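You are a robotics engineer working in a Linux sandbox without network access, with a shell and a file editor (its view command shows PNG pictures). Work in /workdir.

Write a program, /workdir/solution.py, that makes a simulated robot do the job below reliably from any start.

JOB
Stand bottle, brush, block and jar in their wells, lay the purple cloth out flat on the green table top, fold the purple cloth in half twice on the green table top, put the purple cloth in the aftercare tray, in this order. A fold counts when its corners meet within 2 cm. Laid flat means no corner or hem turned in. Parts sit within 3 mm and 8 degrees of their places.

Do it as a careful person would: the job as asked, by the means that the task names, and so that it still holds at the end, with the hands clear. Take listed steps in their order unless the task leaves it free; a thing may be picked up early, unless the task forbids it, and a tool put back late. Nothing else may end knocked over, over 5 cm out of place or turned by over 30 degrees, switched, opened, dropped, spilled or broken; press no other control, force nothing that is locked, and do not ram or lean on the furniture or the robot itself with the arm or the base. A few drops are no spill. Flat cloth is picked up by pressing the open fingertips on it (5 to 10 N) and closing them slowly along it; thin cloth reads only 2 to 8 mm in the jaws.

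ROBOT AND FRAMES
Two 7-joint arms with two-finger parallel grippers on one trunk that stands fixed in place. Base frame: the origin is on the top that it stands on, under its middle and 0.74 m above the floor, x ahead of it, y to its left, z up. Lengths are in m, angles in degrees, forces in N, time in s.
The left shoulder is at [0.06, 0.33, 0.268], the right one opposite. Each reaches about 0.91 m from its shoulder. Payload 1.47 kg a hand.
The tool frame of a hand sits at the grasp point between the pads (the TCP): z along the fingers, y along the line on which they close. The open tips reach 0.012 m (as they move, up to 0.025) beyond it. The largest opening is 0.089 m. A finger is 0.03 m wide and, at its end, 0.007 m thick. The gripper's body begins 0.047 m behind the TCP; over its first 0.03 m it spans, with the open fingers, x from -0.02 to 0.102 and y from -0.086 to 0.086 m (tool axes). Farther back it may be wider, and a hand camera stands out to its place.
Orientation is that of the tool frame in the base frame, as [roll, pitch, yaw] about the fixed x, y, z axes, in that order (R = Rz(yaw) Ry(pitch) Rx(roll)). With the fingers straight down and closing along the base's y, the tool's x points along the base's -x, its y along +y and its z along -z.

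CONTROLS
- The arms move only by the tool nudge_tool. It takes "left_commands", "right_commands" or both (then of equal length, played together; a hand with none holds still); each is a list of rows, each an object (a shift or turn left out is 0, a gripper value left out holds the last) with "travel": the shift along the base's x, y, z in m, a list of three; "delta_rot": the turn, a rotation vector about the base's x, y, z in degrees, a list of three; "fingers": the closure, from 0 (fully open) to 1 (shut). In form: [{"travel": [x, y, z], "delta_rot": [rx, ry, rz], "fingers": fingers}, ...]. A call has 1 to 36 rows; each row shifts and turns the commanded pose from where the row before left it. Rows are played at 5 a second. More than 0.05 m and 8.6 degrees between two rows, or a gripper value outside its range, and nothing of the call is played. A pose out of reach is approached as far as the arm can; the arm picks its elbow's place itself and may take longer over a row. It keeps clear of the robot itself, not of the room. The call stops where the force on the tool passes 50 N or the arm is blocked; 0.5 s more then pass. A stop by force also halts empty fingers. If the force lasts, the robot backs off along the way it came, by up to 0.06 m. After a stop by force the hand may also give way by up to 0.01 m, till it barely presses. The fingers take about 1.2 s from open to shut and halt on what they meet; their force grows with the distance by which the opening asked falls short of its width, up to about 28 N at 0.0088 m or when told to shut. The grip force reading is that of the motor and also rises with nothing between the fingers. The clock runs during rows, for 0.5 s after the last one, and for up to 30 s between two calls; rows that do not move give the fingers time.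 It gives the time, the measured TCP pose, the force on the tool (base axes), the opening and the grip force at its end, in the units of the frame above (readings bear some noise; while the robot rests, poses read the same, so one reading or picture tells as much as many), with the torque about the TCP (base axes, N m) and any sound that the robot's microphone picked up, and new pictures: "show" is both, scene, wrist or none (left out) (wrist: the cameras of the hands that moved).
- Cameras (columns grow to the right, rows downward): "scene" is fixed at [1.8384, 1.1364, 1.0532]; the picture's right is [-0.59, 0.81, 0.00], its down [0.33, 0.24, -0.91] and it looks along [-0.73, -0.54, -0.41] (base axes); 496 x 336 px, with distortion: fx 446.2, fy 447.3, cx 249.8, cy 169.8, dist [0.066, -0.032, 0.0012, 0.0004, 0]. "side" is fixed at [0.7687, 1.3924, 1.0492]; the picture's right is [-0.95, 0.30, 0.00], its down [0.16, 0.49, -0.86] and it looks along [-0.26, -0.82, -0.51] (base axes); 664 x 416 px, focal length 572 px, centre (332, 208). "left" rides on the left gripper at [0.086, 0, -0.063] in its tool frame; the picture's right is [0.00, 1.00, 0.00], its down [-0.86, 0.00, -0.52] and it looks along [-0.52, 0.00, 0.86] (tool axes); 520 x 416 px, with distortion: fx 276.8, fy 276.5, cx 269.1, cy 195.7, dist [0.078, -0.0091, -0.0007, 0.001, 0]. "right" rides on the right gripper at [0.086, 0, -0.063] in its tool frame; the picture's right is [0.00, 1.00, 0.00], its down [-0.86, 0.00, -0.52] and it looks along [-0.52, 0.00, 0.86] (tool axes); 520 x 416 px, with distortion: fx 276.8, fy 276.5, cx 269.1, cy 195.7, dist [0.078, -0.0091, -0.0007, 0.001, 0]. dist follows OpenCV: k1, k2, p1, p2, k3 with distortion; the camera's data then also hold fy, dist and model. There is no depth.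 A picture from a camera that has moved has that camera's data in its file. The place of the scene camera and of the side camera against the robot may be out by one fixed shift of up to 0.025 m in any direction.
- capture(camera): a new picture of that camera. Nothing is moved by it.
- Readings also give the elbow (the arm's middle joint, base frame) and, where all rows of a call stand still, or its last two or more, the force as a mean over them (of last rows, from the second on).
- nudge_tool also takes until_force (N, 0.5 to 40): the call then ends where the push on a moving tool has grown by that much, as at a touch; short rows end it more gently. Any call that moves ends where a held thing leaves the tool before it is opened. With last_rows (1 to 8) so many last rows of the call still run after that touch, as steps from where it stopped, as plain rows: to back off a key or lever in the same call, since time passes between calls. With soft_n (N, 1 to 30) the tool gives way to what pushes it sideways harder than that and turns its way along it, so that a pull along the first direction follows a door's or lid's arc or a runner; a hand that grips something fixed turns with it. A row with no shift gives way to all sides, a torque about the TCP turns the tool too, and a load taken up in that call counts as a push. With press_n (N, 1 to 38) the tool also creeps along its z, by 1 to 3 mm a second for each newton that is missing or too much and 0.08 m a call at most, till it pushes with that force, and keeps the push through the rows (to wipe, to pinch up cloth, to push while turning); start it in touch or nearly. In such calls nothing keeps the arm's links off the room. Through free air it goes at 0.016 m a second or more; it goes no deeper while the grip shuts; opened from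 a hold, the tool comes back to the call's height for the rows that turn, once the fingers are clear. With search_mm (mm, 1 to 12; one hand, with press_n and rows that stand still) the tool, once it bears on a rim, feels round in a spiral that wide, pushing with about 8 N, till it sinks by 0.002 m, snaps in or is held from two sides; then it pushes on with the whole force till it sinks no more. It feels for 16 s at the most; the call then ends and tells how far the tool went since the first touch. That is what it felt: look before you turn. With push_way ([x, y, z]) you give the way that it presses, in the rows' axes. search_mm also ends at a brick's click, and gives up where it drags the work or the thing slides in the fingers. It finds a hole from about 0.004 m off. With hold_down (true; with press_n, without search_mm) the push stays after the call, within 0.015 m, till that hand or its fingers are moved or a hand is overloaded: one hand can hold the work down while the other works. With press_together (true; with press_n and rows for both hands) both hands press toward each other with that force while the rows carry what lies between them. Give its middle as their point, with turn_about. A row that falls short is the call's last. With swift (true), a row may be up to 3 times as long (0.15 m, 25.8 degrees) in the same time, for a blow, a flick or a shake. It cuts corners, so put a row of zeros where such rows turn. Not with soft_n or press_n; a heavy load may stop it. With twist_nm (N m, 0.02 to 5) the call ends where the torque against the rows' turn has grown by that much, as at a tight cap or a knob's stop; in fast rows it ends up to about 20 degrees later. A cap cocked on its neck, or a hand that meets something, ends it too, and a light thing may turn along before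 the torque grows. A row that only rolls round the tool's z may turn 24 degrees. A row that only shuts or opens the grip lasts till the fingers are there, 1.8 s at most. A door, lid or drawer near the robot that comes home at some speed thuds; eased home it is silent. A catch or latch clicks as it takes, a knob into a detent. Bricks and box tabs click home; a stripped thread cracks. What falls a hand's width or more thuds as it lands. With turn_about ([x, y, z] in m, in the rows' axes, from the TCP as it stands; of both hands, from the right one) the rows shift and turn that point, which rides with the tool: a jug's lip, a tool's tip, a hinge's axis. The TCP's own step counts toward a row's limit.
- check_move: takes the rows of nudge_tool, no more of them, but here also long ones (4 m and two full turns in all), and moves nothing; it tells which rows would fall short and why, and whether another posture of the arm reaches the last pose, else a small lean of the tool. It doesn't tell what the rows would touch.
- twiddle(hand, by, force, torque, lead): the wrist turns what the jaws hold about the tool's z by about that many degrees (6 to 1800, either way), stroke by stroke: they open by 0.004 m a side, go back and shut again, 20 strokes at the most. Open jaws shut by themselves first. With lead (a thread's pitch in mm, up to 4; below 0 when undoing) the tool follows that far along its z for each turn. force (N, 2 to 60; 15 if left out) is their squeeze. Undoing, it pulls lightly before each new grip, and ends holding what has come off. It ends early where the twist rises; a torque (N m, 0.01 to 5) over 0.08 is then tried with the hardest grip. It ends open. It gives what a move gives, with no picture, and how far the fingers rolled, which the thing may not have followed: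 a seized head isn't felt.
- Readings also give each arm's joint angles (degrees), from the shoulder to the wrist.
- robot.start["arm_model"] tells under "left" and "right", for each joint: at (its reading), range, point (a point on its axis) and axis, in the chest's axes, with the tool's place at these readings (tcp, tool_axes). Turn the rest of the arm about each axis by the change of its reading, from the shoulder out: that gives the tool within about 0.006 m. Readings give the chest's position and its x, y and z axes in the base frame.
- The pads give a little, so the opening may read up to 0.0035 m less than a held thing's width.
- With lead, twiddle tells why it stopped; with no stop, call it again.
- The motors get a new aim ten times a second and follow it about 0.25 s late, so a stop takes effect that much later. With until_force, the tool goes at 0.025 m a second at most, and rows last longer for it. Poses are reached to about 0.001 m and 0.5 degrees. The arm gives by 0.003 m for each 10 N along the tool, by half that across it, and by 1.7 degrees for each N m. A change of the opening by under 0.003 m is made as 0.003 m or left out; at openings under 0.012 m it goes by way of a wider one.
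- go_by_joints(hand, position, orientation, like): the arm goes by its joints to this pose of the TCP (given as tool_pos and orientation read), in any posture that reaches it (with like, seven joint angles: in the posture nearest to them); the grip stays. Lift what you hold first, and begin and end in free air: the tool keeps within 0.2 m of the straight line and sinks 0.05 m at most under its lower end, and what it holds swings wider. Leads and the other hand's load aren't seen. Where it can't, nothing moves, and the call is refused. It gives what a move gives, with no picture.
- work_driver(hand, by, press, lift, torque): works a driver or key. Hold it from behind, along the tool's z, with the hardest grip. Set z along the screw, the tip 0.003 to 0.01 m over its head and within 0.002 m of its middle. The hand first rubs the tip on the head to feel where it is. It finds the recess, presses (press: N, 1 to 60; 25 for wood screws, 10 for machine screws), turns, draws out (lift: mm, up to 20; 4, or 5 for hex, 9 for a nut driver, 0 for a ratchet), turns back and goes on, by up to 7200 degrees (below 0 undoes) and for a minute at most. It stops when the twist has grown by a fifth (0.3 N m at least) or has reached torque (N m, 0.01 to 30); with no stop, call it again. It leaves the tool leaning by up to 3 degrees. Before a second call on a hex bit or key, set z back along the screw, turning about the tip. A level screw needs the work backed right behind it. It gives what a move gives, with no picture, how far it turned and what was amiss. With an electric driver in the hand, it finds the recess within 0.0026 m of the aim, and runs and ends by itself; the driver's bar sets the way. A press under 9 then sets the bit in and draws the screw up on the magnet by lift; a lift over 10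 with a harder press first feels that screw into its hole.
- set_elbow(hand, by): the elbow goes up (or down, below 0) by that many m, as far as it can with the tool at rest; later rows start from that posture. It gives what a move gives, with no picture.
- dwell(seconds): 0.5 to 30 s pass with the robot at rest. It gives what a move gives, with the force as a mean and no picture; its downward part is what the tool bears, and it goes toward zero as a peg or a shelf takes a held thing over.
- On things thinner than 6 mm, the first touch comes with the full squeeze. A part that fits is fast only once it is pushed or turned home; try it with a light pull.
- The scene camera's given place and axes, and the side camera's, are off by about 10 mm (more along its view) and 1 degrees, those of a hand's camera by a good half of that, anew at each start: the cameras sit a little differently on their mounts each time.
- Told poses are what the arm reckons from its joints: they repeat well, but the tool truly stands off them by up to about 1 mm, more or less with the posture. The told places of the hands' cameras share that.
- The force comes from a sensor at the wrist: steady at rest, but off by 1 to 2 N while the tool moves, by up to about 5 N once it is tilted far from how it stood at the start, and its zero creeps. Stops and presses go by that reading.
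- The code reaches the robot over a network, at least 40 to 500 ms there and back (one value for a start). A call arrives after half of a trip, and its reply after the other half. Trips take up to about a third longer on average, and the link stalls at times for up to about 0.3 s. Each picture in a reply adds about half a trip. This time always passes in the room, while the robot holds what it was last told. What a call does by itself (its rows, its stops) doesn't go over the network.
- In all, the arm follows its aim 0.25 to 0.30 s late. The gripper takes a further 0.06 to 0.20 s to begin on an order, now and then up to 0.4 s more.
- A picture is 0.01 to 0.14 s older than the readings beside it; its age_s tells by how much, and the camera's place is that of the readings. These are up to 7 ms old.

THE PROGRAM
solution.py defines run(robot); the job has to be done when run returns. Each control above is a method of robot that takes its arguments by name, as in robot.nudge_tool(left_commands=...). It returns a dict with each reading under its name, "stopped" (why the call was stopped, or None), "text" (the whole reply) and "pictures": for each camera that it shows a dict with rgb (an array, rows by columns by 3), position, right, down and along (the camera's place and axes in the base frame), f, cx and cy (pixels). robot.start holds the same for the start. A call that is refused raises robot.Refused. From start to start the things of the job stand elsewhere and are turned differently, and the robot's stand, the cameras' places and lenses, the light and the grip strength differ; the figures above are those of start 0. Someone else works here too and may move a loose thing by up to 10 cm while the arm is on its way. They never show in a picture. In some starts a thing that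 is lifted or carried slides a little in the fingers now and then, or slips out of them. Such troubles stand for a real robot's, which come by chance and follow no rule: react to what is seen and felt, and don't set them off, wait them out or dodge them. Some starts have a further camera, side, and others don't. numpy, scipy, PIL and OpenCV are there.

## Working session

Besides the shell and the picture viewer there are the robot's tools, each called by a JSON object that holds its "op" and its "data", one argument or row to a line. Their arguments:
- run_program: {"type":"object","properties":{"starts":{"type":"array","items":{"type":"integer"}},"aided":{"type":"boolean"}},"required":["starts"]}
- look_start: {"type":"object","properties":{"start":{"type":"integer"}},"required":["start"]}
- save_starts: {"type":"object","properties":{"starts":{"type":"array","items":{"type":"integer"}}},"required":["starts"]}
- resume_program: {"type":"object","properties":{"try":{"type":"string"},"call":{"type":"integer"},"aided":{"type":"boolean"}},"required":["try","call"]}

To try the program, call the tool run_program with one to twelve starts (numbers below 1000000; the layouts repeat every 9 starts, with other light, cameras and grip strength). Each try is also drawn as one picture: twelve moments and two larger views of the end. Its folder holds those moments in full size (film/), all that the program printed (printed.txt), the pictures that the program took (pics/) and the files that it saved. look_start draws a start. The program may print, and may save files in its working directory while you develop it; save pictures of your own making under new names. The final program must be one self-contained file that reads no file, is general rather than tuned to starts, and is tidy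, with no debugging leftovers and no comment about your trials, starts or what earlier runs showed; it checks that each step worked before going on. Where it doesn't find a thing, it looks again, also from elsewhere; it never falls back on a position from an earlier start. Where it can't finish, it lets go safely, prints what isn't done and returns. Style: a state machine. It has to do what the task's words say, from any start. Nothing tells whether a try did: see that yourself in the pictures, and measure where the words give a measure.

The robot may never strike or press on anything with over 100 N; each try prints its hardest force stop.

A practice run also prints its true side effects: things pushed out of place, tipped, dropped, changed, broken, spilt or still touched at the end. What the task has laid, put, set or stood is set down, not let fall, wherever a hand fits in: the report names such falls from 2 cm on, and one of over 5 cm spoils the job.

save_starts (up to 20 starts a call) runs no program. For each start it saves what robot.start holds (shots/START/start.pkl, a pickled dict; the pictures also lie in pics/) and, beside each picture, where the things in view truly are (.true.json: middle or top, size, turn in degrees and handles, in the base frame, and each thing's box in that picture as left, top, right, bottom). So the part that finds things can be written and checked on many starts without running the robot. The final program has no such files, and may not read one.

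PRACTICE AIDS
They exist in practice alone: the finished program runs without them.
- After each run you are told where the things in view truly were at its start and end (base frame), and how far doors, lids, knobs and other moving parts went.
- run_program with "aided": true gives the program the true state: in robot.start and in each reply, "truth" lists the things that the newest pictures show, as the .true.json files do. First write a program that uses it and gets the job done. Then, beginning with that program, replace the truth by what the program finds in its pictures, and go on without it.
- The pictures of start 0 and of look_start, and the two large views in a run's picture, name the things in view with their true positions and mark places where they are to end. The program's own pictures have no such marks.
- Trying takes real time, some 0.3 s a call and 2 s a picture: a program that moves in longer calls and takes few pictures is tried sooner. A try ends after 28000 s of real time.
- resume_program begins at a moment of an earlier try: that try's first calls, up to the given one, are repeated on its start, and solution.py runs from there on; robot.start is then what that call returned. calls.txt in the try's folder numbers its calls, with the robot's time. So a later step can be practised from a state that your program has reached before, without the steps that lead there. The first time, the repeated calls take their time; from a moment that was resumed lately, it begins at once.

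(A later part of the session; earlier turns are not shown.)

```bash
cd /workdir && cat src/m_job.py
```

```text
# ---------------------------------------------------------------- the job

class State(enum.Enum):
    SURVEY = enum.auto()
    FIND_PARTS = enum.auto()
    REACH_PART = enum.auto()
    GRIP_PART = enum.auto()
    CARRY_PART = enum.auto()
    SEAT_PART = enum.auto()
    CHECK_PART = enum.auto()
    PUT_BACK_PART = enum.auto()
    SET_DOWN_PART = enum.auto()
    FIND_CLOTH = enum.auto()
    MAKE_ROOM = enum.auto()
    DRAW_CLOTH = enum.auto()
    LAY_FLAT = enum.auto()
    PULL_BACK = enum.auto()
    FOLD_ONCE = enum.auto()
    FOLD_TWICE = enum.auto()
    STOW_CLOTH = enum.auto()
    CHECK_TRAY = enum.auto()
    SHIFT_CLOTH = enum.auto()
    LET_GO = enum.auto()
    FINISH = enum.auto()
    DONE = enum.auto()


CLOTH_STEPS = ("lay the cloth flat", "fold it once", "fold it a second time", "put it in the aftercare tray")
FLAT, STRIP, PACKET, STOWED = range(1, 5)


class Job:
    """The state machine.  Each state's method does its step and returns the next state."""

    MOST_VISITS = {State.FIND_CLOTH: 50, State.DRAW_CLOTH: 8, State.LAY_FLAT: 8, State.PULL_BACK: 8,
                   State.FOLD_ONCE: 4, State.FOLD_TWICE: 6, State.STOW_CLOTH: 5, State.SHIFT_CLOTH: 5}
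    MOST_TROUBLES = 4

    def __init__(self, robot):
        self.rig, self.scene = Rig(robot), Scene()
        self.visits, self.troubles = collections.Counter(), collections.Counter()
        self.views, self.failed_picks = [], []
        self.transfer = self.gripped = self.cloth = self.expected = self.shift = None
        self.trailing = np.array([0, 1.0, 0])
        self.steps_done, self.eased = 0, False

    def run(self):
        state = State.SURVEY
        while state is not State.DONE:
            state = self.step(state)

    def step(self, state):
        self.visits[state] += 1
        if self.visits[state] > self.MOST_VISITS.get(state, 30):
            return State.FINISH
        try:
            return getattr(self, state.name.lower())()
        except (Trouble, self.rig.robot.Refused) as trouble:
            print(f"{state.name}: {trouble}")
            return self.after_trouble(state)

    def after_trouble(self, state):
        self.troubles[state, self.part] += 1
        if state is State.FINISH:
            return State.DONE
        if state is State.GRIP_PART:
            self.failed_picks.append(self.transfer.pick)
        if state in (State.CARRY_PART, State.SEAT_PART) and self.holds_part():
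            return State.PUT_BACK_PART
        return State.FINISH if self.troubles[state, self.part] > self.MOST_TROUBLES else State.LET_GO

    def let_go(self):
        """Free the hands, then look afresh at what is to be done."""
        self.rig.let_go()
        if not (self.scene.tray and self.scene.board):
            return State.SURVEY
        return State.FIND_PARTS if self.part else State.FIND_CLOTH

    def finish(self):
        """Say what, if anything, is not done, and leave the hands empty and clear."""
        undone = [f"stand the {part.name} in its well" for part in PARTS if part not in self.scene.seated]
        undone += CLOTH_STEPS[self.steps_done:]
        print("Not done: " + ", ".join(undone) + "." if undone else "The job is done.")
        self.rig.let_go()
        return State.DONE

    @property
    def part(self):
        return next((part for part in PARTS if part not in self.scene.seated), None)

    def holds_part(self):
        return abs(self.rig.opening("right") - self.transfer.width) < 0.005

    # ------------------------------------------------------------ looking round

    def survey(self):
        """Look at the table from several sides, to find the trays and the cameras' true places."""
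        rig, scene = self.rig, self.scene
        aside = ((0, 0), (0.03, -0.07), (-0.03, 0.05))[self.troubles[State.SURVEY, self.part] % 3]
        for hand, thing, point in (("left", WoodenTray, (0.32, 0.2)), ("right", Tray, (0.32, -0.27))):
            views = [rig.look_at(hand, np.add(point, aside), 0.42, (0, 30, -30, 60, -60)),
                     rig.look_at(hand, np.add(point, aside), 0.34)]
            pose = calibrate_on(views, thing)
            if not pose:
                raise Trouble(f"the {hand} camera's pictures of the tray do not agree")
            if thing is Tray:
                scene.tray = pose
            else:
                scene.board = pose
        scene.update_wells(views)
        self.views = views
        return State.FIND_PARTS if scene.find_parts(views) or scene.seated else State.REACH_PART

    def see_tray(self):
        """A picture of the aftercare tray from its far side, where no part hides another."""
        rig, scene = self.rig, self.scene
        for _ in range(3):
            before = scene.tray
            view = rig.look_at("right", before.apply((-0.04, 0, 0)), 0.3, (180, 200, 160), (0, -12, 12),
                               scene.obstacles())
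            if not scene.update_tray([view]):
                scene.update_tray([rig.look_at("right", (0.33, -0.3), 0.42)])
            elif np.linalg.norm(scene.tray.p - before.p) < 0.03:
                return view
        raise Trouble("the aftercare tray is not to be seen")

    def find_parts(self):
        """See which parts stand in their wells, and look for the others from more and more places."""
        rig, scene = self.rig, self.scene
        self.views = views = [self.see_tray()]
        scene.update_wells(views)
        missing = [part for part in PARTS if part not in scene.seated]
        for point, height, yaws in (((0.36, -0.2), 0.4, (180, 210, 150)), ((0.33, -0.23), 0.36, (270, 240, 90)),
                                    ((0.4, -0.08), 0.36, (180, 150, 210)), ((0.25, -0.12), 0.36, (240, 210, 180))):
            if missing:
                views.append(rig.look_at("right", point, height, yaws))
                scene.update_board(views)
                missing = scene.find_parts(views)
        if self.part in missing:
            raise Trouble(f"the {self.part.name} is not to be seen")
        return State.REACH_PART if self.part else State.FIND_CLOTH

    # ------------------------------------------------------------ the parts

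    def reach_part(self):
        """Hover over the part and make sure that it still stands there."""
        rig, scene, part = self.rig, self.scene, self.part
        before = scene.loose[part]
        plan = plan_transfer(rig, part, before, part.seat(scene.tray), scene.obstacles(part), self.failed_picks)
        rig.travel("right", plan.hover, [plan.pick, *plan.way, plan.place, plan.place.raised(0.1)],
                   0.08, scene.obstacles(), plan.posture)
        now = scene.find_part([rig.look("right")] + ([] if plan.into_well else self.views), part)
        if not now:
            raise Trouble(f"the {part.name} is not where it was")
        shift = part.middle(now) - part.middle(before)
        if np.linalg.norm(shift) > 0.005 or abs(now.R[:, 2] @ before.R[:, 2]) < 0.99:
            return State.REACH_PART
        self.transfer = replace(plan, pick=plan.pick.shifted(shift))
        return State.GRIP_PART

    def grip_part(self):
        rig, part, plan = self.rig, self.part, self.transfer
        rig.move({"right": [plan.hover]}, openings={"right": plan.width + 0.016}, rest=2)
        if rig.move({"right": [plan.pick]}, 0.025, rest=1, until_force=6):
            raise Trouble(f"the fingers met something on the way to the {part.name}")
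        rig.grip({"right": plan.width - 0.012}, steps=3)
        if not self.holds_part():
            raise Trouble(f"the fingers did not close on the {part.name}")
        if plan.into_well:
            view = self.scene.of_held(rig.look("right"), part)
            held = foot_in_view(view, part, view.tool @ plan.grasp.inverse())
            self.transfer = replace(plan, grasp=held.inverse() @ view.tool)
            self.gripped = pose_in_hand(view, part, self.transfer.grasp.inverse())
        del self.scene.loose[part]
        return State.CARRY_PART

    def carry_part(self):
        rig, plan = self.rig, self.transfer
        rig.move({"right": plan.way[:1]}, 0.1)
        rig.move({"right": [*plan.way[1:], plan.place.raised(0.032)]}, 0.15, rest=2)
        return State.SEAT_PART if plan.into_well else State.SET_DOWN_PART

    def seat_part(self):
        """Line the part up with its well by a picture that shows both, and lower it in."""
        rig, scene, part, plan = self.rig, self.scene, self.part, self.transfer
        if not self.holds_part():
            raise Trouble(f"the {part.name} has slipped out")
        view = rig.look("right")
        slide = pose_in_hand(scene.of_held(view, part), part, self.gripped) @ self.gripped.inverse()
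        held = slide @ plan.grasp.inverse()
        print('slide', held.p - plan.grasp.inverse().p, held.turn_to(plan.grasp.inverse()))
        if np.linalg.norm(held.apply(part.corners) - plan.grasp.local(part.corners), axis=1).max() < 0.003:
            held = plan.grasp.inverse()
        held = foot_in_view(scene.of_held(view, part), part, view.tool @ held)
        if not scene.update_tray([view], [held.apply(part.corners)]):
            raise Trouble("the tray is not where it was")
        seat = scene.well_in_view(view, part, held)
        spin = bearing(held.R[:, 0]) if part.round else bearing(seat.R[:, 0])
        upright = turn(UP, wrap(spin - bearing(held.R[:, 0]), 180) + bearing(held.R[:, 0]))
        place = Pose(seat.p, upright) @ held.inverse() @ view.tool
        place = Pose(place.p + rig.aim["right"].p - view.tool.p, place.R)
        print('step', place.p - rig.aim['right'].p, rig.aim['right'].turn_to(place))
        rig.move({"right": [place.raised(0.028)]}, 0.05, rest=1)
        rig.move({"right": [place.raised(-0.004)]}, 0.02, until_force=5)
        if rig.pose("right").p[2] > place.p[2] + 0.006:
            rig.play({"right": [{}] * 5}, press_n=6, search_mm=4, push_way=[0, 0, -1])
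        if rig.pose("right").p[2] > place.p[2] + 0.012:
            rig.move({"right": [place.raised(0.032)]}, 0.05, rest=2)
            raise Trouble(f"the {part.name} does not go into its well")
        rig.grip({"right": plan.width + 0.008})
        rig.move({"right": [rig.aim["right"].raised(0.07)]}, 0.1, rest=1)
        return State.CHECK_PART

    def check_part(self):
        scene, part = self.scene, self.part
        views = [self.rig.look("right")]
        if not (scene.update_tray(views, [part.seat(scene.tray).apply(part.corners)]) and scene.sits_in_well(views, part)):
            return State.FIND_PARTS
        scene.seated.add(part)
        return State.REACH_PART if self.part in scene.loose else State.FIND_PARTS

    def put_back_part(self):
        """Set the held part down where it came from, so that the hand is free to look round."""
        rig, plan = self.rig, self.transfer
        way = [rig.aim["right"], *plan.way[::-1]]
        nearest = 1 + int(np.argmin([np.linalg.norm(pose.p - way[0].p) for pose in way[1:]]))
        rig.move({"right": way[nearest:]}, 0.1)
        self.transfer = replace(plan, place=plan.pick)
        return State.SET_DOWN_PART

    def set_down_part(self):
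        rig, plan = self.rig, self.transfer
        rig.move({"right": [plan.place.raised(-0.006)]}, 0.025, until_force=3)
        rig.grip({"right": plan.width + 0.012}, steps=3)
        rig.move({"right": [rig.aim["right"].raised(0.09)]}, 0.08)
        return State.FIND_PARTS

    # ------------------------------------------------------------ the cloth

    def park(self, hand):
        place = np.array([0.4, 0.26 if hand == "left" else -0.41, 0.22])
        if np.linalg.norm(self.rig.aim[hand].p - place) > 0.02:
            self.rig.travel(hand, Pose(place, hand_axes(180)), obstacles=self.scene.obstacles())

    def see_cloth(self, z=0.002):
        """Get the whole cloth into one picture, looking where it should be and then elsewhere."""
        rig, scene = self.rig, self.scene
        places = [scene.board.p if self.expected is None else self.expected, (0.36, -0.13), (0.34, 0.2), (0.33, -0.3)]
        for attempt in range(7):
            if not places:
                break
            place = places.pop(0)
            hand, other = HANDS if place[1] > 0.05 else HANDS[::-1]
            self.park(other)
            view = rig.look_at(hand, (np.clip(place[0], 0.3, 0.42), place[1]), 0.39 + 0.01 * attempt,
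                               obstacles=scene.obstacles())
            self.cloth = Patch.seen_in(view, z)
            if self.cloth and self.cloth.whole:
                self.expected = self.cloth.middle
                return view
            if self.cloth:
                places.insert(0, self.cloth.middle)
        raise Trouble("the cloth is not to be seen")

    def find_cloth(self):
        """See how the cloth lies, and so what is to be done with it next."""
        scene = self.scene
        view = self.see_cloth()
        cloth, half = self.cloth, CLOTH_SIDE / 2
        scene.update_edge([view])
        scene.update_board([view])
        if view.camera is self.rig.cameras["right"] and not scene.update_tray([view]):
            self.see_tray()
        print('cloth', cloth.corners[:, :2].round(4).tolist(), cloth.sides, round(cloth.area / CLOTH_SIDE ** 2, 3))
        if self.steps_done >= PACKET and scene.in_compartment(cloth.middle[None], 0.0):
            return State.CHECK_TRAY
        play = 0.004 * np.clip(1 + self.visits[State.LAY_FLAT], 2, 4)
        if cloth.is_rectangle(CLOTH_SIDE, CLOTH_SIDE, play) and cloth.middle[1] < 0.05:
            self.steps_done = FLAT
            return State.FOLD_ONCE
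        if self.steps_done in (FLAT, STRIP) and cloth.is_rectangle(CLOTH_SIDE, half, 0.014):
            self.steps_done = STRIP
            self.shift = shift_to_edge(cloth, CLOTH_SIDE, scene.edge, STRIP_OVERHANG)
            return State.SHIFT_CLOTH if self.shift else State.FOLD_TWICE
        if self.steps_done in (STRIP, PACKET) and cloth.is_rectangle(half, half, 0.016):
            self.steps_done = PACKET
            self.shift = shift_to_edge(cloth, half, scene.edge, PACKET_OVERHANG)
            return State.SHIFT_CLOTH if self.shift else State.STOW_CLOTH
        self.steps_done = 0
        if cloth.middle[1] > 0.05:
            return State.MAKE_ROOM
        if cloth.outline[:, 0].max() > scene.edge - 0.004 and pulling_bars(cloth, cloth.near_side):
            return State.PULL_BACK
        return State.LAY_FLAT if cloth.hems(self.trailing) else State.DRAW_CLOTH

    def make_room(self):
        """Where the trays stand too close for the cloth, ease the wooden one aside."""
        rig, scene = self.rig, self.scene
        if self.eased or flat_spot(scene.obstacles(), scene.edge)[1] > 0.012:
            return State.DRAW_CLOTH
        board = Pose(scene.board.p, turn(UP, wrap(bearing(scene.board.R[:, 0]), 180)))
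        along, depth = easing_push(board, scene.tray, scene.edge)
        print('push', along, depth)
        R, touch = hand_axes(bearing(board.R[:, 0]) + 180), -WoodenTray.size[1] / 2 - 0.014
        way = [tips_at(board.apply((along, touch + y, z)), R) for y, z in
               ((-0.011, 0.05), (-0.011, 0.005), (depth, 0.005), (depth - 0.012, 0.005), (depth - 0.012, 0.06))]
        self.park("right")
        rig.travel("left", way[0], way[1:], 0.0, scene.obstacles())
        rig.move({"left": way[1:2]}, 0.05, rest=3)
        self.eased = True
        rig.move({"left": way[2:3]}, 0.025, until_force=12)
        rig.move({"left": [rig.aim["left"].shifted(pose.p - way[2].p) for pose in way[3:]]}, 0.08)
        return State.FIND_CLOTH

    def draw_cloth(self):
        """Pinch the middle of the cloth's right edge and draw it out onto the free table."""
        rig, scene = self.rig, self.scene
        spot, _ = flat_spot(scene.obstacles(), scene.edge)
        left = np.array([0, 1.0, 0])
        way = drawing_way(self.cloth, spot, scene)
        self.park("right")
        rig.travel("left", way[0], way[1:], EDGE_PINCH, scene.obstacles())
        rig.pinch(["left"], left)
        rig.move({"left": way[1:]}, 0.1, rest=2)
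        rig.stroke(["left"], 0.032, -left, 5, press_n=3)
        rig.move({"left": [rig.aim["left"].raised(0.06)]}, 0.08)
        self.expected, self.trailing = spot.p, left
        return State.FIND_CLOTH

    def lay_flat(self):
        """Take the cloth by two corners, let it hang, and sweep it out till that hem hangs over the table's edge.

        The sweep is brisk, so that the lower corners trail and cannot tuck themselves under.
        """
        rig, scene = self.rig, self.scene
        spot, _ = flat_spot(scene.obstacles(), scene.edge)
        try:
            paths = rig.bring_both(HEM_PINCH, scene.obstacles(), *laying_plans(self.cloth.hems(self.trailing), spot))
        except OutOfReach:
            return State.DRAW_CLOTH
        inward = unit(sum(path[2].p - path[1].p for path in paths.values()) * (1, 1, 0))
        rig.move({hand: path[1:2] for hand, path in paths.items()}, rest=1)
        rig.pinch(HANDS, inward)
        rig.carry({hand: path[2:7] for hand, path in paths.items()})
        rig.carry({hand: path[7:] for hand, path in paths.items()}, 0.5, swift=True)
        rig.stroke(HANDS, 0.05, spot.R[:, 0], 4)
        rig.move({hand: [rig.aim[hand].shifted((0.01, 0, 0.06))] for hand in HANDS}, 0.08)
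        self.expected, self.trailing = spot.p, -spot.R[:, 0]
        return State.FIND_CLOTH

    def pull_back(self):
        """Press on the near corners and slide the cloth back onto the table, which smooths its far hem."""
        rig, scene = self.rig, self.scene
        spot, _ = flat_spot(scene.obstacles(), scene.edge)
        paths = rig.bring_both(0.003, scene.obstacles(), ways_to_hold(pulling_bars(self.cloth, spot)))
        rig.move({hand: path[1:2] for hand, path in paths.items()}, rest=1)
        rig.slide({hand: path[3] for hand, path in paths.items()})
        self.expected = spot.p
        return State.FIND_CLOTH

    def fold_once(self):
        """Lift the flat cloth by its middle line, so that its halves meet, and lay them down together."""
        rig, scene, corners = self.rig, self.scene, self.cloth.corners
        near, far = corners[[0, 3]].mean(0), corners[[1, 2]].mean(0)
        crease = np.array([scene.edge - 0.012 - CLOTH_SIDE / 2, self.cloth.middle[1] + 0.105, 0])
        bars = halving_bars(near, far, crease)
        paths = rig.bring_both(HEM_PINCH, scene.obstacles(), ways_to_hold(bars, HANDS))
        rig.move({hand: path[1:2] for hand, path in paths.items()}, rest=1)
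        rig.pinch(HANDS)
        rig.carry({hand: path[2:4] for hand, path in paths.items()})
        rig.carry({hand: path[4:] for hand, path in paths.items()})
        rig.stroke(HANDS, 0.03, np.array([0, 1.0, 0]), 3)
        rig.move({hand: [rig.aim[hand].shifted((0, 0.02, 0.05))] for hand in HANDS}, 0.06)
        return State.FIND_CLOTH

    def fold_twice(self):
        """Scoop up the strip's end where it overhangs the table, and turn it over like a page."""
        rig, scene, corners = self.rig, self.scene, self.cloth.corners
        length = min(self.cloth.sides[0], CLOTH_SIDE - BLUR) * unit(corners[1] - corners[0])
        moves = {hand: page_turn(hand, near + length + (0, 0.014 * side, 0), near + (0, 0.009 * side - 0.002, 0), scene.edge)
                 for hand, near, side in (("right", corners[0], 1), ("left", corners[3], -1))}
        rig.bring_both(0.003, scene.obstacles(), [{hand: sum(parts, []) for hand, parts in moves.items()}])
        come, shut, arc, away = ({hand: parts[k] for hand, parts in moves.items()} for k in range(4))
        rig.scoop(come, shut)
        rig.carry(arc)
        rig.stroke(HANDS, 0.05, np.array([-1.0, 0, 0]), 5)
        rig.move({hand: path[1:] for hand, path in away.items()}, 0.08)
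        return State.FIND_CLOTH

    def stow_cloth(self):
        """Scoop up the packet by its crease and lay it into the tray's compartment."""
        rig, scene = self.rig, self.scene
        come, shut, way, away = stowing_way(self.cloth.far_side.p, scene.edge, scene.tray)
        rig.travel("right", come[0], come[1:] + shut + way + away, MAX_OPENING, scene.obstacles())
        rig.scoop({"right": come}, {"right": shut})
        rig.carry({"right": way}, 0.06)
        rig.stroke(["right"], 0.02, -scene.tray.R[:, 1], 3)
        rig.move({"right": [rig.aim["right"].raised(0.1)]}, 0.06)
        self.expected = scene.tray.apply((Tray.compartment_x, 0, 0))
        return State.CHECK_TRAY

    def check_tray(self):
        """See that the folded cloth lies within its compartment, and the parts still in their wells."""
        scene = self.scene
        scene.update_wells([self.see_tray()])
        self.see_cloth(Tray.floor + 0.004)
        cloth, half = self.cloth, CLOTH_SIDE / 2
        print('cloth', cloth.corners[:, :2].round(4).tolist(), cloth.sides, round(cloth.area / CLOTH_SIDE ** 2, 3))
        if not scene.in_compartment(cloth.middle[None], 0.0):
            return State.FIND_CLOTH
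        if not cloth.is_rectangle(half, half, 0.025):
            self.steps_done = 0
            return State.FIND_CLOTH
        if not scene.in_compartment(cloth.outline, 0.004):
            goal = scene.tray.apply((Tray.compartment_x, 0, 0))
            lead = 0.02 * unit(goal - cloth.middle)
            self.shift = [Pose(point + lead, scene.tray.R) for point in (cloth.middle, goal)]
            return State.SHIFT_CLOTH
        self.steps_done = STOWED
        return State.FIND_PARTS if self.part else State.FINISH

    def shift_cloth(self):
        """Press spread fingertips on the folded cloth, and slide it to where it is wanted."""
        rig, obstacles, opening = self.rig, self.scene.obstacles(), 0.07
        start, goal = self.shift
        stages = (start.raised(0.06), start.raised(0.02), goal.raised(0.005))
        ways = [[tips_at(pose.p, pose.R @ hand_axes(yaw)) for pose in stages] for yaw in (180, 0, 270, 90)]
        way = max(ways, key=lambda way: min(hand_clearance(way, opening, obstacles), 0.01))
        self.park("left")
        rig.travel("right", way[0], way[1:], opening, obstacles)
        rig.move({"right": way[1:2]}, 0.05, rest=1)
        rig.slide({"right": way[2]})
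        self.expected = self.cloth.middle + goal.p - start.p
        return State.FIND_CLOTH


def run(robot):
    Job(robot).run()
```

```bash
cd /workdir && cat src/c_rig.py src/i_fold.py
```

```text
# ---------------------------------------------------------------- driving the robot

class Rig:
    """The robot with its commanded poses, and moves that are checked before they are made."""

    SAFE_MARGIN = 0.02
    HIGH = 0.17

    def __init__(self, robot):
        self.robot = robot
        self.reading = robot.start
        chest = Pose(np.array(robot.start["chest position"], float),
                     np.array(robot.start["chest axes"], float).T)
        self.arms = {h: Arm(robot.start["arm_model"][h], chest) for h in HANDS}
        self.aim = {h: self.pose(h) for h in HANDS}
        self.pressed = dict.fromkeys(HANDS, False)
        self.asked = dict.fromkeys(HANDS, MAX_OPENING)
        self.chance = np.random.default_rng(0)
        self.cameras = {h: Camera(robot.start["pictures"][h], self.pose(h)) for h in HANDS}

    def pose(self, hand):
        axes = Rotation.from_euler("xyz", self.reading[hand + "_orientation"], degrees=True)
        return Pose(np.array(self.reading[hand + "_tool_pos"], float), axes.as_matrix())

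    def joints(self, hand):
        return np.array([self.reading[hand + "_joint angles"]], float)

    def opening(self, hand):
        return float(self.reading[hand + "_grip_width"])

    def holds(self, hand):
        return self.opening(hand) > self.asked[hand] + 0.001

    def force(self, hand):
        return np.array(self.reading[hand + "_force"], float)

    def other_balls(self, hand):
        other = HANDS[1 - HANDS.index(hand)]
        return self.arms[other].balls(self.joints(other))[0]

    def look(self, hand):
        picture = self.robot.capture(camera=hand)["pictures"][hand]
        return View(picture, self.cameras[hand], self.pose(hand), self.opening(hand))

    def play(self, rows, **options):
        """Play rows, given for each hand; return why the robot stopped early, if it did."""
        length = max(map(len, rows.values()))
        for first in range(0, length, 36):
            chunk = {h: (r + [{}] * length)[first:min(first + 36, length)] for h, r in rows.items()}
            self.reading = self.robot.nudge_tool(
                **{h + "_commands": r for h, r in chunk.items()}, **options)
            for hand, played in chunk.items():
                aim = self.aim[hand]
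                for row in played:
                    aim = Pose(aim.p + row.get("travel", 0), turn(row.get("delta_rot", 0 * UP), 1) @ aim.R)
                    if "fingers" in row:
                        self.asked[hand] = (1 - row["fingers"]) * MAX_OPENING
                now = self.pose(hand)
                astray = np.linalg.norm(aim.p - now.p) > 0.008 or np.linalg.norm(aim.turn_to(now)) > 3
                pressing = bool(self.reading["stopped"]) or "press_n" in options
                self.aim[hand] = now if pressing or astray or self.pressed[hand] else aim
                self.pressed[hand] = pressing
            if self.reading["stopped"]:
                return self.reading["stopped"]
        return None

    def rows(self, paths, speed):
        """Rows that take the hands through their waypoints in step, easing in and out."""
        paths = {h: [self.aim[h]] + list(path) for h, path in paths.items()}
        legs = len(next(iter(paths.values()))) - 1
        rows = {h: [] for h in paths}
        for leg in range(legs):
            shifts = {h: path[leg + 1].p - path[leg].p for h, path in paths.items()}
            turns = {h: path[leg].turn_to(path[leg + 1]) for h, path in paths.items()}
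            size = max(max(np.linalg.norm(shifts[h]) / (speed / 5), np.linalg.norm(turns[h]) / 8)
                       for h in paths)
            shares = [1.0] * max(1, int(np.ceil(size)))
            if size > 1 and leg == 0:
                shares = [0.4] + shares
            if size > 1 and leg == legs - 1:
                shares = shares + [0.4]
            for share in np.array(shares) / sum(shares):
                for h in paths:
                    rows[h].append({"travel": (shifts[h] * share).tolist(),
                                    "delta_rot": (turns[h] * share).tolist()})
        return rows

    def move(self, paths, speed=0.2, openings=None, rest=0, **options):
        """Move along waypoints; a stop that was not asked for is Trouble."""
        rows = self.rows(paths, speed)
        for hand, opening in (openings or {}).items():
            rows[hand][0]["fingers"] = closure(opening)
        stop = self.play({h: r + [{}] * rest for h, r in rows.items()}, **options)
        if stop and "until_force" not in options:
            raise Trouble(stop)
        if not stop and any(np.linalg.norm(self.pose(h).p - path[-1].p) > 0.012 for h, path in paths.items()):
            raise Trouble("the arm fell short")
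        return stop

    def grip(self, openings, steps=1, rest=2, **options):
        """Bring the fingers to these openings, in even steps."""
        rows = {h: [{"fingers": closure(w)} for w in np.linspace(self.opening(h), goal, steps + 1)[1:]]
                + [{}] * rest for h, goal in openings.items()}
        return self.play(rows, **options)

    def margin_along(self, hand, q, poses):
        """For each starting posture, the arm's least margin along the poses."""
        arm = self.arms[hand]
        path, held = arm.follow(q, sample_path(poses))
        return np.where(held, arm.margin(path, self.other_balls(hand)).min(1), -1.0)

    def best_posture(self, hand, poses):
        """The posture at the first pose from which the others are best followed, and its margin."""
        arm, now = self.arms[hand], self.joints(hand)
        continued, held = arm.follow(now, sample_path([self.aim[hand], poses[0]]))
        q = np.vstack([continued[held, -1], arm.postures(poses[0])])
        if not len(q):
            return None, -1.0
        margins = self.margin_along(hand, q, poses)
        merit = np.minimum(margins, 1.5 * self.SAFE_MARGIN) - 2e-5 * np.linalg.norm(q - now, axis=1)
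        merit[:held.sum()] += 0.01 * (margins[:held.sum()] > 0.015)
        return q[merit.argmax()], float(margins[merit.argmax()])

    def best_pair(self, paths):
        """Postures at the paths' starts that let both arms follow them in step, and their margin."""
        counts = np.max([[len(sample_path([a, b])) for a, b in zip(p, p[1:])] for p in paths.values()], 0)
        choices = {}
        for hand, poses in paths.items():
            arm, now = self.arms[hand], self.joints(hand)
            continued, held = arm.follow(now, sample_path([self.aim[hand], poses[0]]))
            q = np.vstack([continued[held, -1], arm.postures(poses[0])])
            if not len(q):
                return None, -1.0
            steps = [a.toward(b, (k + 1) / n) for a, b, n in zip(poses, poses[1:], counts) for k in range(n)]
            path, held = arm.follow(q, steps)
            margins = np.where(held, arm.margin(path).min(1), -1.0)
            effort = 2e-5 * np.linalg.norm(q - now, axis=1)
            order = np.argsort(effort - np.minimum(margins, 1.5 * self.SAFE_MARGIN))[:12]
            choices[hand] = [(q[i], margins[i], effort[i], arm.balls(path[i])) for i in order]
        rated = []
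        for left, right in itertools.product(choices["left"], choices["right"]):
            apart = np.linalg.norm(left[3][:, :, None] - right[3][:, None], axis=-1)
            margin = min(left[1], right[1], (apart - Arm.RADII[:, None] - Arm.RADII).min())
            merit = min(margin, 1.5 * self.SAFE_MARGIN) - left[2] - right[2]
            rated.append((merit, {"left": left[0], "right": right[0]}, margin))
        return max(rated, key=rating)[1:]

    def travel(self, hand, goal, then=(), opening=None, obstacles=(), posture=None, strict=False):
        """Take an empty hand through free air to a pose from which `then` can be followed.

        `posture` is the one to change to if the present one won't do; with `strict`, no other will.
        """
        start = self.aim[hand]
        width = max(self.opening(hand), opening or 0)
        high = [start.raised(max(0, self.HIGH - start.p[2])), goal.raised(max(0, self.HIGH - goal.p[2]))]
        openings = None if opening is None else {hand: opening}
        if posture is None:
            posture, margin = self.best_posture(hand, [high[1], goal, *then])
        else:
            margin = self.margin_along(hand, posture[None], [high[1], goal, *then])[0]
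        if margin < 0:
            raise Trouble(f"the {hand} arm has no clear posture there")
        here = self.arms[hand].margin(self.joints(hand), self.other_balls(hand))[0]
        needed = min(self.SAFE_MARGIN, margin - 0.003, here - 0.003)
        room = min(0.015, hand_clearance([start, goal], width, obstacles) - 0.002)
        halfway = high[0].toward(high[1], 0.5)
        other_way = Pose(halfway.p, turn(UP, 180) @ halfway.R)
        for route in ([goal], high + [goal], [high[0], other_way, high[1], goal]):
            reached = self.arms[hand].follow(self.joints(hand), sample_path([start, *route]))[0][0, -1]
            if strict and np.abs(reached - posture).max() > 8:
                continue
            if (hand_clearance(sample_path([start, *route]), width, obstacles) > room
                    and self.margin_along(hand, self.joints(hand), [start, *route, *then])[0] > needed):
                return self.move({hand: route}, openings=openings, rest=1)
        self.rise(hand)
        self.swing(hand, high[1], posture)
        return self.move({hand: [goal]}, openings=openings, rest=1)

    def rise(self, hand):
        """Lift the hand above everything on the table, as far as the arm keeps clear; it may lean a little."""
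        start, now = self.aim[hand], self.joints(hand)
        needed = min(0.003, self.margin_along(hand, now, [start, start])[0] - 0.002)
        for height, lean in itertools.product(np.arange(self.HIGH - start.p[2], 0.009, -0.02), (0, 6, -6, 12, -12)):
            leaning = Pose(start.p, turn(start.R[:, 1], lean) @ start.R)
            path = [leaning.raised(0.004), leaning.raised(height)]
            if self.margin_along(hand, now, [start, *path])[0] > needed and self.in_reach({hand: path}, 0.12):
                return self.move({hand: path}, 0.12)
        return None

    def in_reach(self, paths, speed):
        """Whether the controller itself expects to follow these waypoints."""
        rows = self.rows(paths, speed)
        return "fall short" not in self.robot.check_move(**{h + "_commands": r for h, r in rows.items()})["text"]

    def let_go(self):
        """Lower what the hands hold till it rests, open them, and lift them clear."""
        holding = [hand for hand in HANDS if self.holds(hand)]
        if holding:
            depth = max(0.0, min(self.aim[hand].p[2] for hand in holding) - TIP)
            self.play(self.rows({hand: [self.aim[hand].raised(-depth)] for hand in holding}, 0.025), until_force=3)
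            self.grip({hand: self.opening(hand) + 0.016 for hand in holding}, steps=3)
        for hand in HANDS:
            self.rise(hand)

    def choose_pair(self, choices, opening, obstacles):
        """The first pair of paths that suits the arms well, else the best that will do, and their postures."""
        best = (0.008, None, None)
        for paths in choices:
            if all(hand_clearance(sample_path(path), opening, obstacles) > 0.001 for path in paths.values()):
                postures, margin = self.best_pair(paths)
                best = max(best, (margin, paths, postures), key=rating)
                if margin > self.SAFE_MARGIN:
                    break
        print('pair', best[0])
        return best[1:]

    def bring_both(self, opening, obstacles, *plans):
        """Take both hands to the start of a pair of paths from the first plan that offers one, and return it."""
        for choices in plans:
            paths, postures = self.choose_pair(choices, opening, obstacles)
            if paths:
                for hand in ("right", "left"):
                    self.travel(hand, paths[hand][0], (), opening, obstacles, postures[hand], strict=True)
                return paths
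        raise OutOfReach("the arms cannot take this together")

    def press(self, hands, force):
        """Set the fingertips down, one hand after the other, till they push with about that force."""
        unloaded = {hand: self.force(hand) for hand in hands}
        for hand in hands:
            if not self.move({hand: [self.aim[hand].raised(-0.04)]}, 0.025, until_force=0.7 * force):
                raise Trouble("there is nothing under the fingers")
        for _ in range(8):
            self.play({hand: [{}] * 3 for hand in hands}, press_n=force, push_way=[0, 0, -1])
            if all((self.force(hand) - unloaded[hand])[2] > 0.65 * force for hand in hands):
                break

    def slide(self, goals, force=5):
        """Press the fingertips on the cloth, slide it along the table with them, and lift off."""
        self.press(list(goals), force)
        level = {hand: [Pose(at_height(goal.p, self.aim[hand].p[2]), goal.R)] for hand, goal in goals.items()}
        self.move(level, 0.04, rest=1, press_n=force, push_way=[0, 0, -1])
        self.move({hand: [self.aim[hand].raised(0.05)] for hand in goals}, 0.08)

    def pinch(self, hands, drift=None, force=7):
        """Press the open fingertips on the cloth and shut them along it, while the hands drift."""
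        self.press(hands, force)
        self.stroke(hands, 0.0, drift, 8, press_n=force, push_way=[0, 0, -1])
        self.move({hand: [self.aim[hand].raised(0.006)] for hand in hands}, 0.05)
        print('pinched', [self.opening(hand) for hand in hands])
        if min(map(self.opening, hands)) < 0.001:
            raise Trouble("the fingers have not caught the cloth")

    def scoop(self, come, shut):
        """Rise with one finger under cloth that overhangs the table, and shut the other one down on it."""
        self.move({hand: path[1:2] for hand, path in come.items()}, openings=dict.fromkeys(come, MAX_OPENING), rest=3)
        self.move({hand: path[2:4] for hand, path in come.items()}, 0.05, rest=1)
        self.move({hand: path[4:] for hand, path in come.items()}, 0.03, rest=1)
        rows = self.rows(shut, 0.1)
        for played in rows.values():
            for row, opening in zip(played, np.linspace(MAX_OPENING, 0, len(played) + 1)[1:]):
                row["fingers"] = closure(opening)
        self.play({hand: played + [{}] * 2 for hand, played in rows.items()})
        print('scooped', [self.opening(hand) for hand in come])
        if not all(map(self.holds, come)):
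            self.stroke(come, MAX_OPENING, np.array([1.0, 0, 0]), 6)
            raise Trouble("the fingers have not caught the cloth's end")

    def carry(self, paths, speed=0.1, **options):
        """Move with cloth in the hands.  If one of them loses it, go on, so that the other sets it down."""
        for _ in HANDS:
            try:
                return self.move(paths, speed, rest=2, **options)
            except Trouble:
                if min(map(self.opening, paths)) > 0.001:
                    raise
                misses = np.sum([[np.linalg.norm(pose.p - self.aim[hand].p) for pose in path]
                                 for hand, path in paths.items()], 0)
                paths = {hand: path[misses.argmin():] for hand, path in paths.items()}
        return self.move(paths, speed, rest=2, **options)

    def stroke(self, hands, opening, drift, steps, **options):
        """Open or shut by steps; with a drift, a unit vector, one finger of each hand stands still."""
        rows = {}
        for hand in hands:
            start = self.opening(hand)
            shift = 1e-5 * UP if drift is None else drift * abs(opening - start) / 2 / steps
            rows[hand] = [{"fingers": closure(w), "travel": shift.tolist()}
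                          for w in np.linspace(start, opening, steps + 1)[1:]] + [{}]
        self.play(rows, **options)

    def look_at(self, hand, point, height, yaws=(180, 150, 210, 120, 240, 90, 270), tilts=(20, 5),
                obstacles=()):
        """Look down on a point, from the first of the yaws that the arm can take with ease."""
        poses = [self.cameras[hand].over(point, height, yaw, tilt) for yaw in yaws for tilt in tilts]
        poses = [pose for pose in poses if hand_clearance([pose], MAX_OPENING, obstacles) > 0.02]
        now = self.joints(hand)
        for pose in poses:
            if self.margin_along(hand, now, [self.aim[hand].raised(0.01), pose])[0] > self.SAFE_MARGIN:
                break
        else:
            pose = max(poses, key=lambda p: min(self.best_posture(hand, [p, p])[1], self.SAFE_MARGIN))
        self.travel(hand, pose, opening=MAX_OPENING, obstacles=obstacles)
        if self.opening(hand) < MAX_OPENING - 0.002:
            self.grip({hand: MAX_OPENING})
        return self.look(hand)

    def swing(self, hand, goal, posture):
        """Change posture by the joints, along a route that keeps clear of everything."""
        arm = self.arms[hand]
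        for attempt in range(5):
            now = self.joints(hand)[0]
            route = arm.route(now, posture, self.other_balls(hand), self.chance, attempt == 0)
            try:
                for q in [hop for a, b in zip([now, *route], route) for hop in arm.hops(a, b)][:-1]:
                    p, R = arm.forward(q[None])[:2]
                    self.by_joints(hand, Pose(p[0], R[0]), q)
                if route:
                    return self.by_joints(hand, goal, posture)
            except self.robot.Refused:
                continue
        raise Trouble(f"the {hand} arm cannot change its posture")

    def by_joints(self, hand, goal, posture):
        angles = Rotation.from_matrix(goal.R).as_euler("xyz", degrees=True)
        self.reading = self.robot.go_by_joints(
            hand=hand, position=goal.p.tolist(), orientation=angles.tolist(), like=posture.tolist())
        self.aim[hand] = self.pose(hand)
        if self.reading["stopped"]:
            raise Trouble(self.reading["stopped"])


def closure(opening):
    return float(np.clip(1 - opening / MAX_OPENING, 0, 1))


# ---------------------------------------------------------------- ways of the hands with the cloth

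EDGE_PINCH, HEM_PINCH = 0.028, 0.036
MOST_SHIFT = 0.04  # of the wooden tray, to make room
FOLD_SKEW = 0.5  # lets the lower layer reach farther, by what the outside of the second fold takes up


def tips_at(point, R):
    """The pose that puts the shut fingertips at the point."""
    return Pose(np.asarray(point, float) - TIP * R[:, 2], R)


def bar_paths(bars, first, yaws):
    """Each hand's poses at the ends of a bar, given as rows of (middle, bearing, roll, length).

    The hand `first` has the end from which the bearing runs; the roll points the fingers to its right.
    """
    second = HANDS[1 - HANDS.index(first)]
    return {hand: [tips_at(middle + end * length / 2 * heading(angle),
                           turn(heading(angle), -roll) @ hand_axes(angle + yaw))
                   for middle, angle, roll, length in bars]
            for hand, end, yaw in zip((first, second), (-1, 1), yaws)}


def ways_to_hold(bars, firsts=("left",)):
    """The paths for a bar, with each hand's camera facing either way along it."""
    return (bar_paths(bars, first, yaws) for first in firsts for yaws in ((180, 180), (0, 180), (180, 0), (0, 0)))


def flat_spot(obstacles, edge):
    """Where the cloth can be swept out with the most room at its sides, and that room."""
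    half = CLOTH_SIDE / 2
    border = block_points(np.linspace(-half - 0.05, half, 34), (-half, half), (0.012,))
    y, yaw = block_points(np.arange(-0.22, -0.03, 0.003), range(-12, 13, 2), (0,)).T[:2]
    axes = turn(UP, yaw[:, None])
    middles = np.c_[edge - 0.018 - half * np.abs(axes[:, 0, :2]).sum(1), y, 0 * y]
    points = middles[:, None] + border @ axes.transpose(0, 2, 1)
    room = np.min([box.distance(points).min(1) for box in obstacles], 0)
    best = (np.minimum(room, 0.035) - 0.0007 * np.abs(yaw) - 0.05 * np.abs(y + 0.13)).argmax()
    return Pose(middles[best], axes[best]), room[best]


def easing_push(board, tray, edge):
    """Where along the wooden tray's right side to push and how far, for the most room from the least shift."""
    def merit(push):
        along, depth = push
        shift = depth * WoodenTray.stance ** 2 / (WoodenTray.stance ** 2 + along ** 2)
        pushed = board.nudged(np.array([0, shift, 0, 0, 0, np.degrees(shift * along) / WoodenTray.stance ** 2]))
        room = flat_spot([Box(pushed, WoodenTray.size), Box(tray, Tray.size)], edge)[1]
        return min(room, 0.021) - 0.1 * shift - (shift > MOST_SHIFT)

    return max(itertools.product(np.linspace(-0.135, 0.135, 5), np.arange(0.012, 0.07, 0.005)), key=merit)


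def drawing_way(cloth, spot, scene):
    """From a pinch near the middle of the cloth's right edge, off any rim, across the spot to the aftercare tray."""
    R, middle = hand_axes(180), cloth.middle[0] - 0.012
    others = [box for box in scene.obstacles() if box.pose is not scene.board]

    def pinch_at(x, inset):
        edge = cloth.outline[np.abs(cloth.outline[:, 0] - x) < 0.015]
        return np.array([x, edge[edge[:, 1] < edge[:, 1].mean(), 1].max() + inset + EDGE_PINCH / 2, 0])

    def room(point):
        pads = point + block_points((-0.015, 0.015), np.linspace(-1, 1, 5) * (EDGE_PINCH / 2 + 0.008), (0,))
        beyond = (np.abs(scene.board.local(pads)[:, :2]) - np.array(WoodenTray.size[:2]) / 2).max(1)
        return min(np.abs(beyond + 0.005).min() - 0.005, hand_clearance([tips_at(point, R)], EDGE_PINCH, others), 0.008)

    reach = min(0.06, 0.3 * np.ptp(cloth.outline[:, 0]))
    grips = [(dx, inset, pinch_at(middle + dx, inset))
             for dx in np.linspace(-reach, reach, 25) for inset in (0.008, 0.02, 0.035, 0.05, 0.07)]
    _, grip = max(((min(room(p), 2 * room(p)) - 0.1 * abs(dx) - 0.3 * inset, p) for dx, inset, p in grips), key=rating)
    x = spot.p[0] + grip[0] - middle - 0.004
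    end = np.array([x, scene.tray.apply((x - scene.tray.p[0], 0.097, 0))[1] + 0.05, 0.004])
    farthest = np.array([x, max(end[1] - 0.022, spot.p[1] - 0.13), 0.008])
    end[1] = max(end[1], farthest[1])
    print('draw', grip, room(grip), end)
    return [tips_at(p, R) for p in (grip + 0.035 * UP, grip + 0.05 * UP, at_height(0.4 * end + 0.6 * grip, 0.06),
                                    farthest + (0, 0.06, 0.032), farthest, end)]


def laying_bars(a, b, inset, turned_over, spot):
    """From a pinch at the ends of the hem a-b, up till the cloth hangs free, and out over the table's edge."""
    inward = np.cross(unit(b - a), UP)
    middle, span = (a + b) / 2 + (inset + HEM_PINCH / 2) * inward, np.linalg.norm(b - a) - 0.018 - inset
    end = bearing(spot.R[:, 0]) - 90
    twist = wrap(bearing(b - a) - end + 180 * turned_over)
    pinch = [(middle + z * UP, end + twist, 0, span) for z in (0.15, 0.012)]
    lift = [(middle + 0.02 * inward + 0.05 * UP, end + twist, 0),
            (0.7 * spot.apply((0, 0, 0.2)) + 0.3 * at_height(middle, 0.2), end + 0.75 * twist, 0),
            (spot.apply((-0.02, 0, 0.28)), end + 0.2 * twist, 15)]
    sweep = [(-0.09, 0.28, 28), (-0.168, 0.248, 35), (-0.088, 0.219, 28), (-0.009, 0.183, 21), (0.062, 0.136, 14),
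             (0.103, 0.101, 8), (0.132, 0.076, 3), (0.153, 0.056, 0), (0.167, 0.04, 0), (0.176, 0.025, 0),
             (0.182, 0.012, 0)]
    return pinch + [(*bar, span - 0.004) for bar in lift + [(spot.apply((u, 0, z)), end, roll) for u, z, roll in sweep]]


def laying_plans(hems, spot):
    """For each hem, the likeliest first, the ways to take it; turning the cloth over comes second."""
    options = [(flaw + 0.02 * turned_over, a, b, turned_over) for flaw, a, b in hems for turned_over in (False, True)]
    return [[paths for inset in (0.004, 0.015) for paths in ways_to_hold(laying_bars(a, b, inset, turned_over, spot))]
            for _, a, b, turned_over in sorted(options, key=rating)]


def pulling_bars(cloth, spot):
    """From fingertips on the near hem of a cloth that overhangs the far edge, back to the spot."""
    near, across = cloth.near_side, np.linspace(-1, 1, 59) * (CLOTH_SIDE / 2 - 0.022)
    for depth in np.arange(0.014, 0.15, 0.01):
        covered = across[cloth.covers(near.apply(block_points((depth,), across, (0,)))) > 0.007]
        if len(covered) and np.ptp(covered) > 0.15:
            middle, span = np.array([depth, (covered[0] + covered[-1]) / 2, 0]), np.ptp(covered)
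            return ([(near.apply(middle + z * UP), bearing(near.R[:, 0]) - 90, 0, span) for z in (0.15, 0.012, 0.001)]
                    + [(spot.apply(middle + (-CLOTH_SIDE / 2, 0, 0.001)), bearing(spot.R[:, 0]) - 90, 0, span + 0.002)])
    return None


def halving_bars(near, far, crease):
    """From a pinch at both ends of the cloth's middle line, up, and out toward the left to the crease's place."""
    middle, span = (near + far) / 2, np.linalg.norm(far - near) - 0.022
    start = bearing(far - near) + FOLD_SKEW
    lift = [(middle + z * UP, start, 0, span) for z in (0.15, 0.012, 0.15)]
    sweep = [(-0.215, 0.145, 12), (-0.21, 0.128, 18), (-0.15, 0.106, 24), (-0.075, 0.062, 25),
             (-0.012, 0.016, 25), (0, 0.005, 25)]
    return lift + [(crease + (0, y, z), 0, roll, span) for y, z, roll in sweep]


SCOOP_ROLL = 32
STRIP_OVERHANG, PACKET_OVERHANG = 0.014, 0.010


def shift_to_edge(cloth, length, edge, overhang):
    """Where to press on the folded cloth and where to slide that place, unless its end overhangs as it should."""
    far = cloth.far_side
    if abs(far.p[0] - edge - overhang) < 0.0065 and abs(cloth.angle) < 5:
        return None
    goal = Pose(np.array([edge + overhang, far.p[1], 0]), np.eye(3))
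    back = Pose(np.array([-0.036 if goal.p[0] > far.p[0] else 0.04 - length, 0, 0]), np.eye(3))
    return far @ back, goal @ back


def scoop_pose(point, axes, roll, opening):
    """The pose, rolled from those axes toward the table, that puts the far fingertip's inner edge at the point."""
    R = turn((0, 1, 0), roll) @ axes
    outward = R[:, 1] * np.sign(R[0, 1])
    return Pose(point - (tip_reach(opening) + 0.0015) * R[:, 2] - opening / 2 * outward, R)


def scoop_at(brink, axes, depth):
    """Poses that bring one finger up under cloth that overhangs the table's edge, and those in which they shut."""
    way = [(0.03, 0.17), (0.03, 0.02), (0.03, -0.031), (0.007, -0.031), (0.003, -0.004), (-0.001, 0.007), (-0.005, 0.009)]
    come = [scoop_pose(brink + (x, 0, z), axes, SCOOP_ROLL - 14 * (z > 0.1), MAX_OPENING) for x, z in way]
    shut = [scoop_pose(brink + (-0.005 - (depth - 0.005) * share ** 2, 0, 0.009), axes, SCOOP_ROLL,
                       MAX_OPENING + share * (0.003 - MAX_OPENING)) for share in np.linspace(0, 1, 9)[1:]]
    return come, shut


def page_turn(hand, far, near, edge):
    """Poses that scoop up the hem at `far`, turn it over onto `near`, and come away; the hands lean apart."""
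    axes, brink = hand_axes(270 if hand == "left" else 90, -13), np.array([edge, far[1], 0])
    held = brink + (-0.013, 0, 0.009)
    laid = near + (far[0] - edge + 0.024, 0, 0.017)
    arc = [scoop_pose(held + share * (laid - held) + z * UP, axes, SCOOP_ROLL - (SCOOP_ROLL + 5) * min(1, 1.4 * share), 0.003)
           for share, z in ((0.15, 0.035), (0.35, 0.072), (0.55, 0.083), (0.79, 0.074), (0.9, 0.045), (0.968, 0.018), (1, 0))]
    away = [arc[-1].shifted((x, 0, z)) for x, z in ((-0.024, 0), (-0.024, 0.04), (0.06, 0.11))]
    return *scoop_at(brink, axes, 0.013), arc, away


def stowing_way(crease, edge, tray):
    """Poses that scoop up the packet by its crease, swing it round to face the tray, and draw it over the rim."""
    def crease_at(point, angle, roll):
        return tips_at(point, turn(heading(angle + 90), roll) @ hand_axes(angle + 90))

    def compartment(y, z):
        return tray.apply((Tray.compartment_x + 0.005, y, z))

    brink, end = np.array([edge, crease[1], 0]), bearing(tray.R[:, 0]) - 90
    middle = crease - (0.07, 0, 0)
    pivot = [crease_at(middle + share ** 2 * (compartment(0.24, 0) - middle) + 0.05 * heading(share * end)
                       + (0.03 * np.sin(np.pi * share), 0, 0.02), share * end, SCOOP_ROLL * (1 - share / 2))
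             for share in (0.25, 0.5, 0.75, 1)]
    over = [crease_at(compartment(y, z), end, roll)
            for y, z, roll in ((0.13, 0.045, 16), (0.03, 0.05, 10), (-0.03, 0.035, 2), (crease[0] - edge - 0.062, 0.018, 0))]
    return *scoop_at(brink, hand_axes(90), 0.008), pivot + over, [over[-1].raised(0.1)]
```

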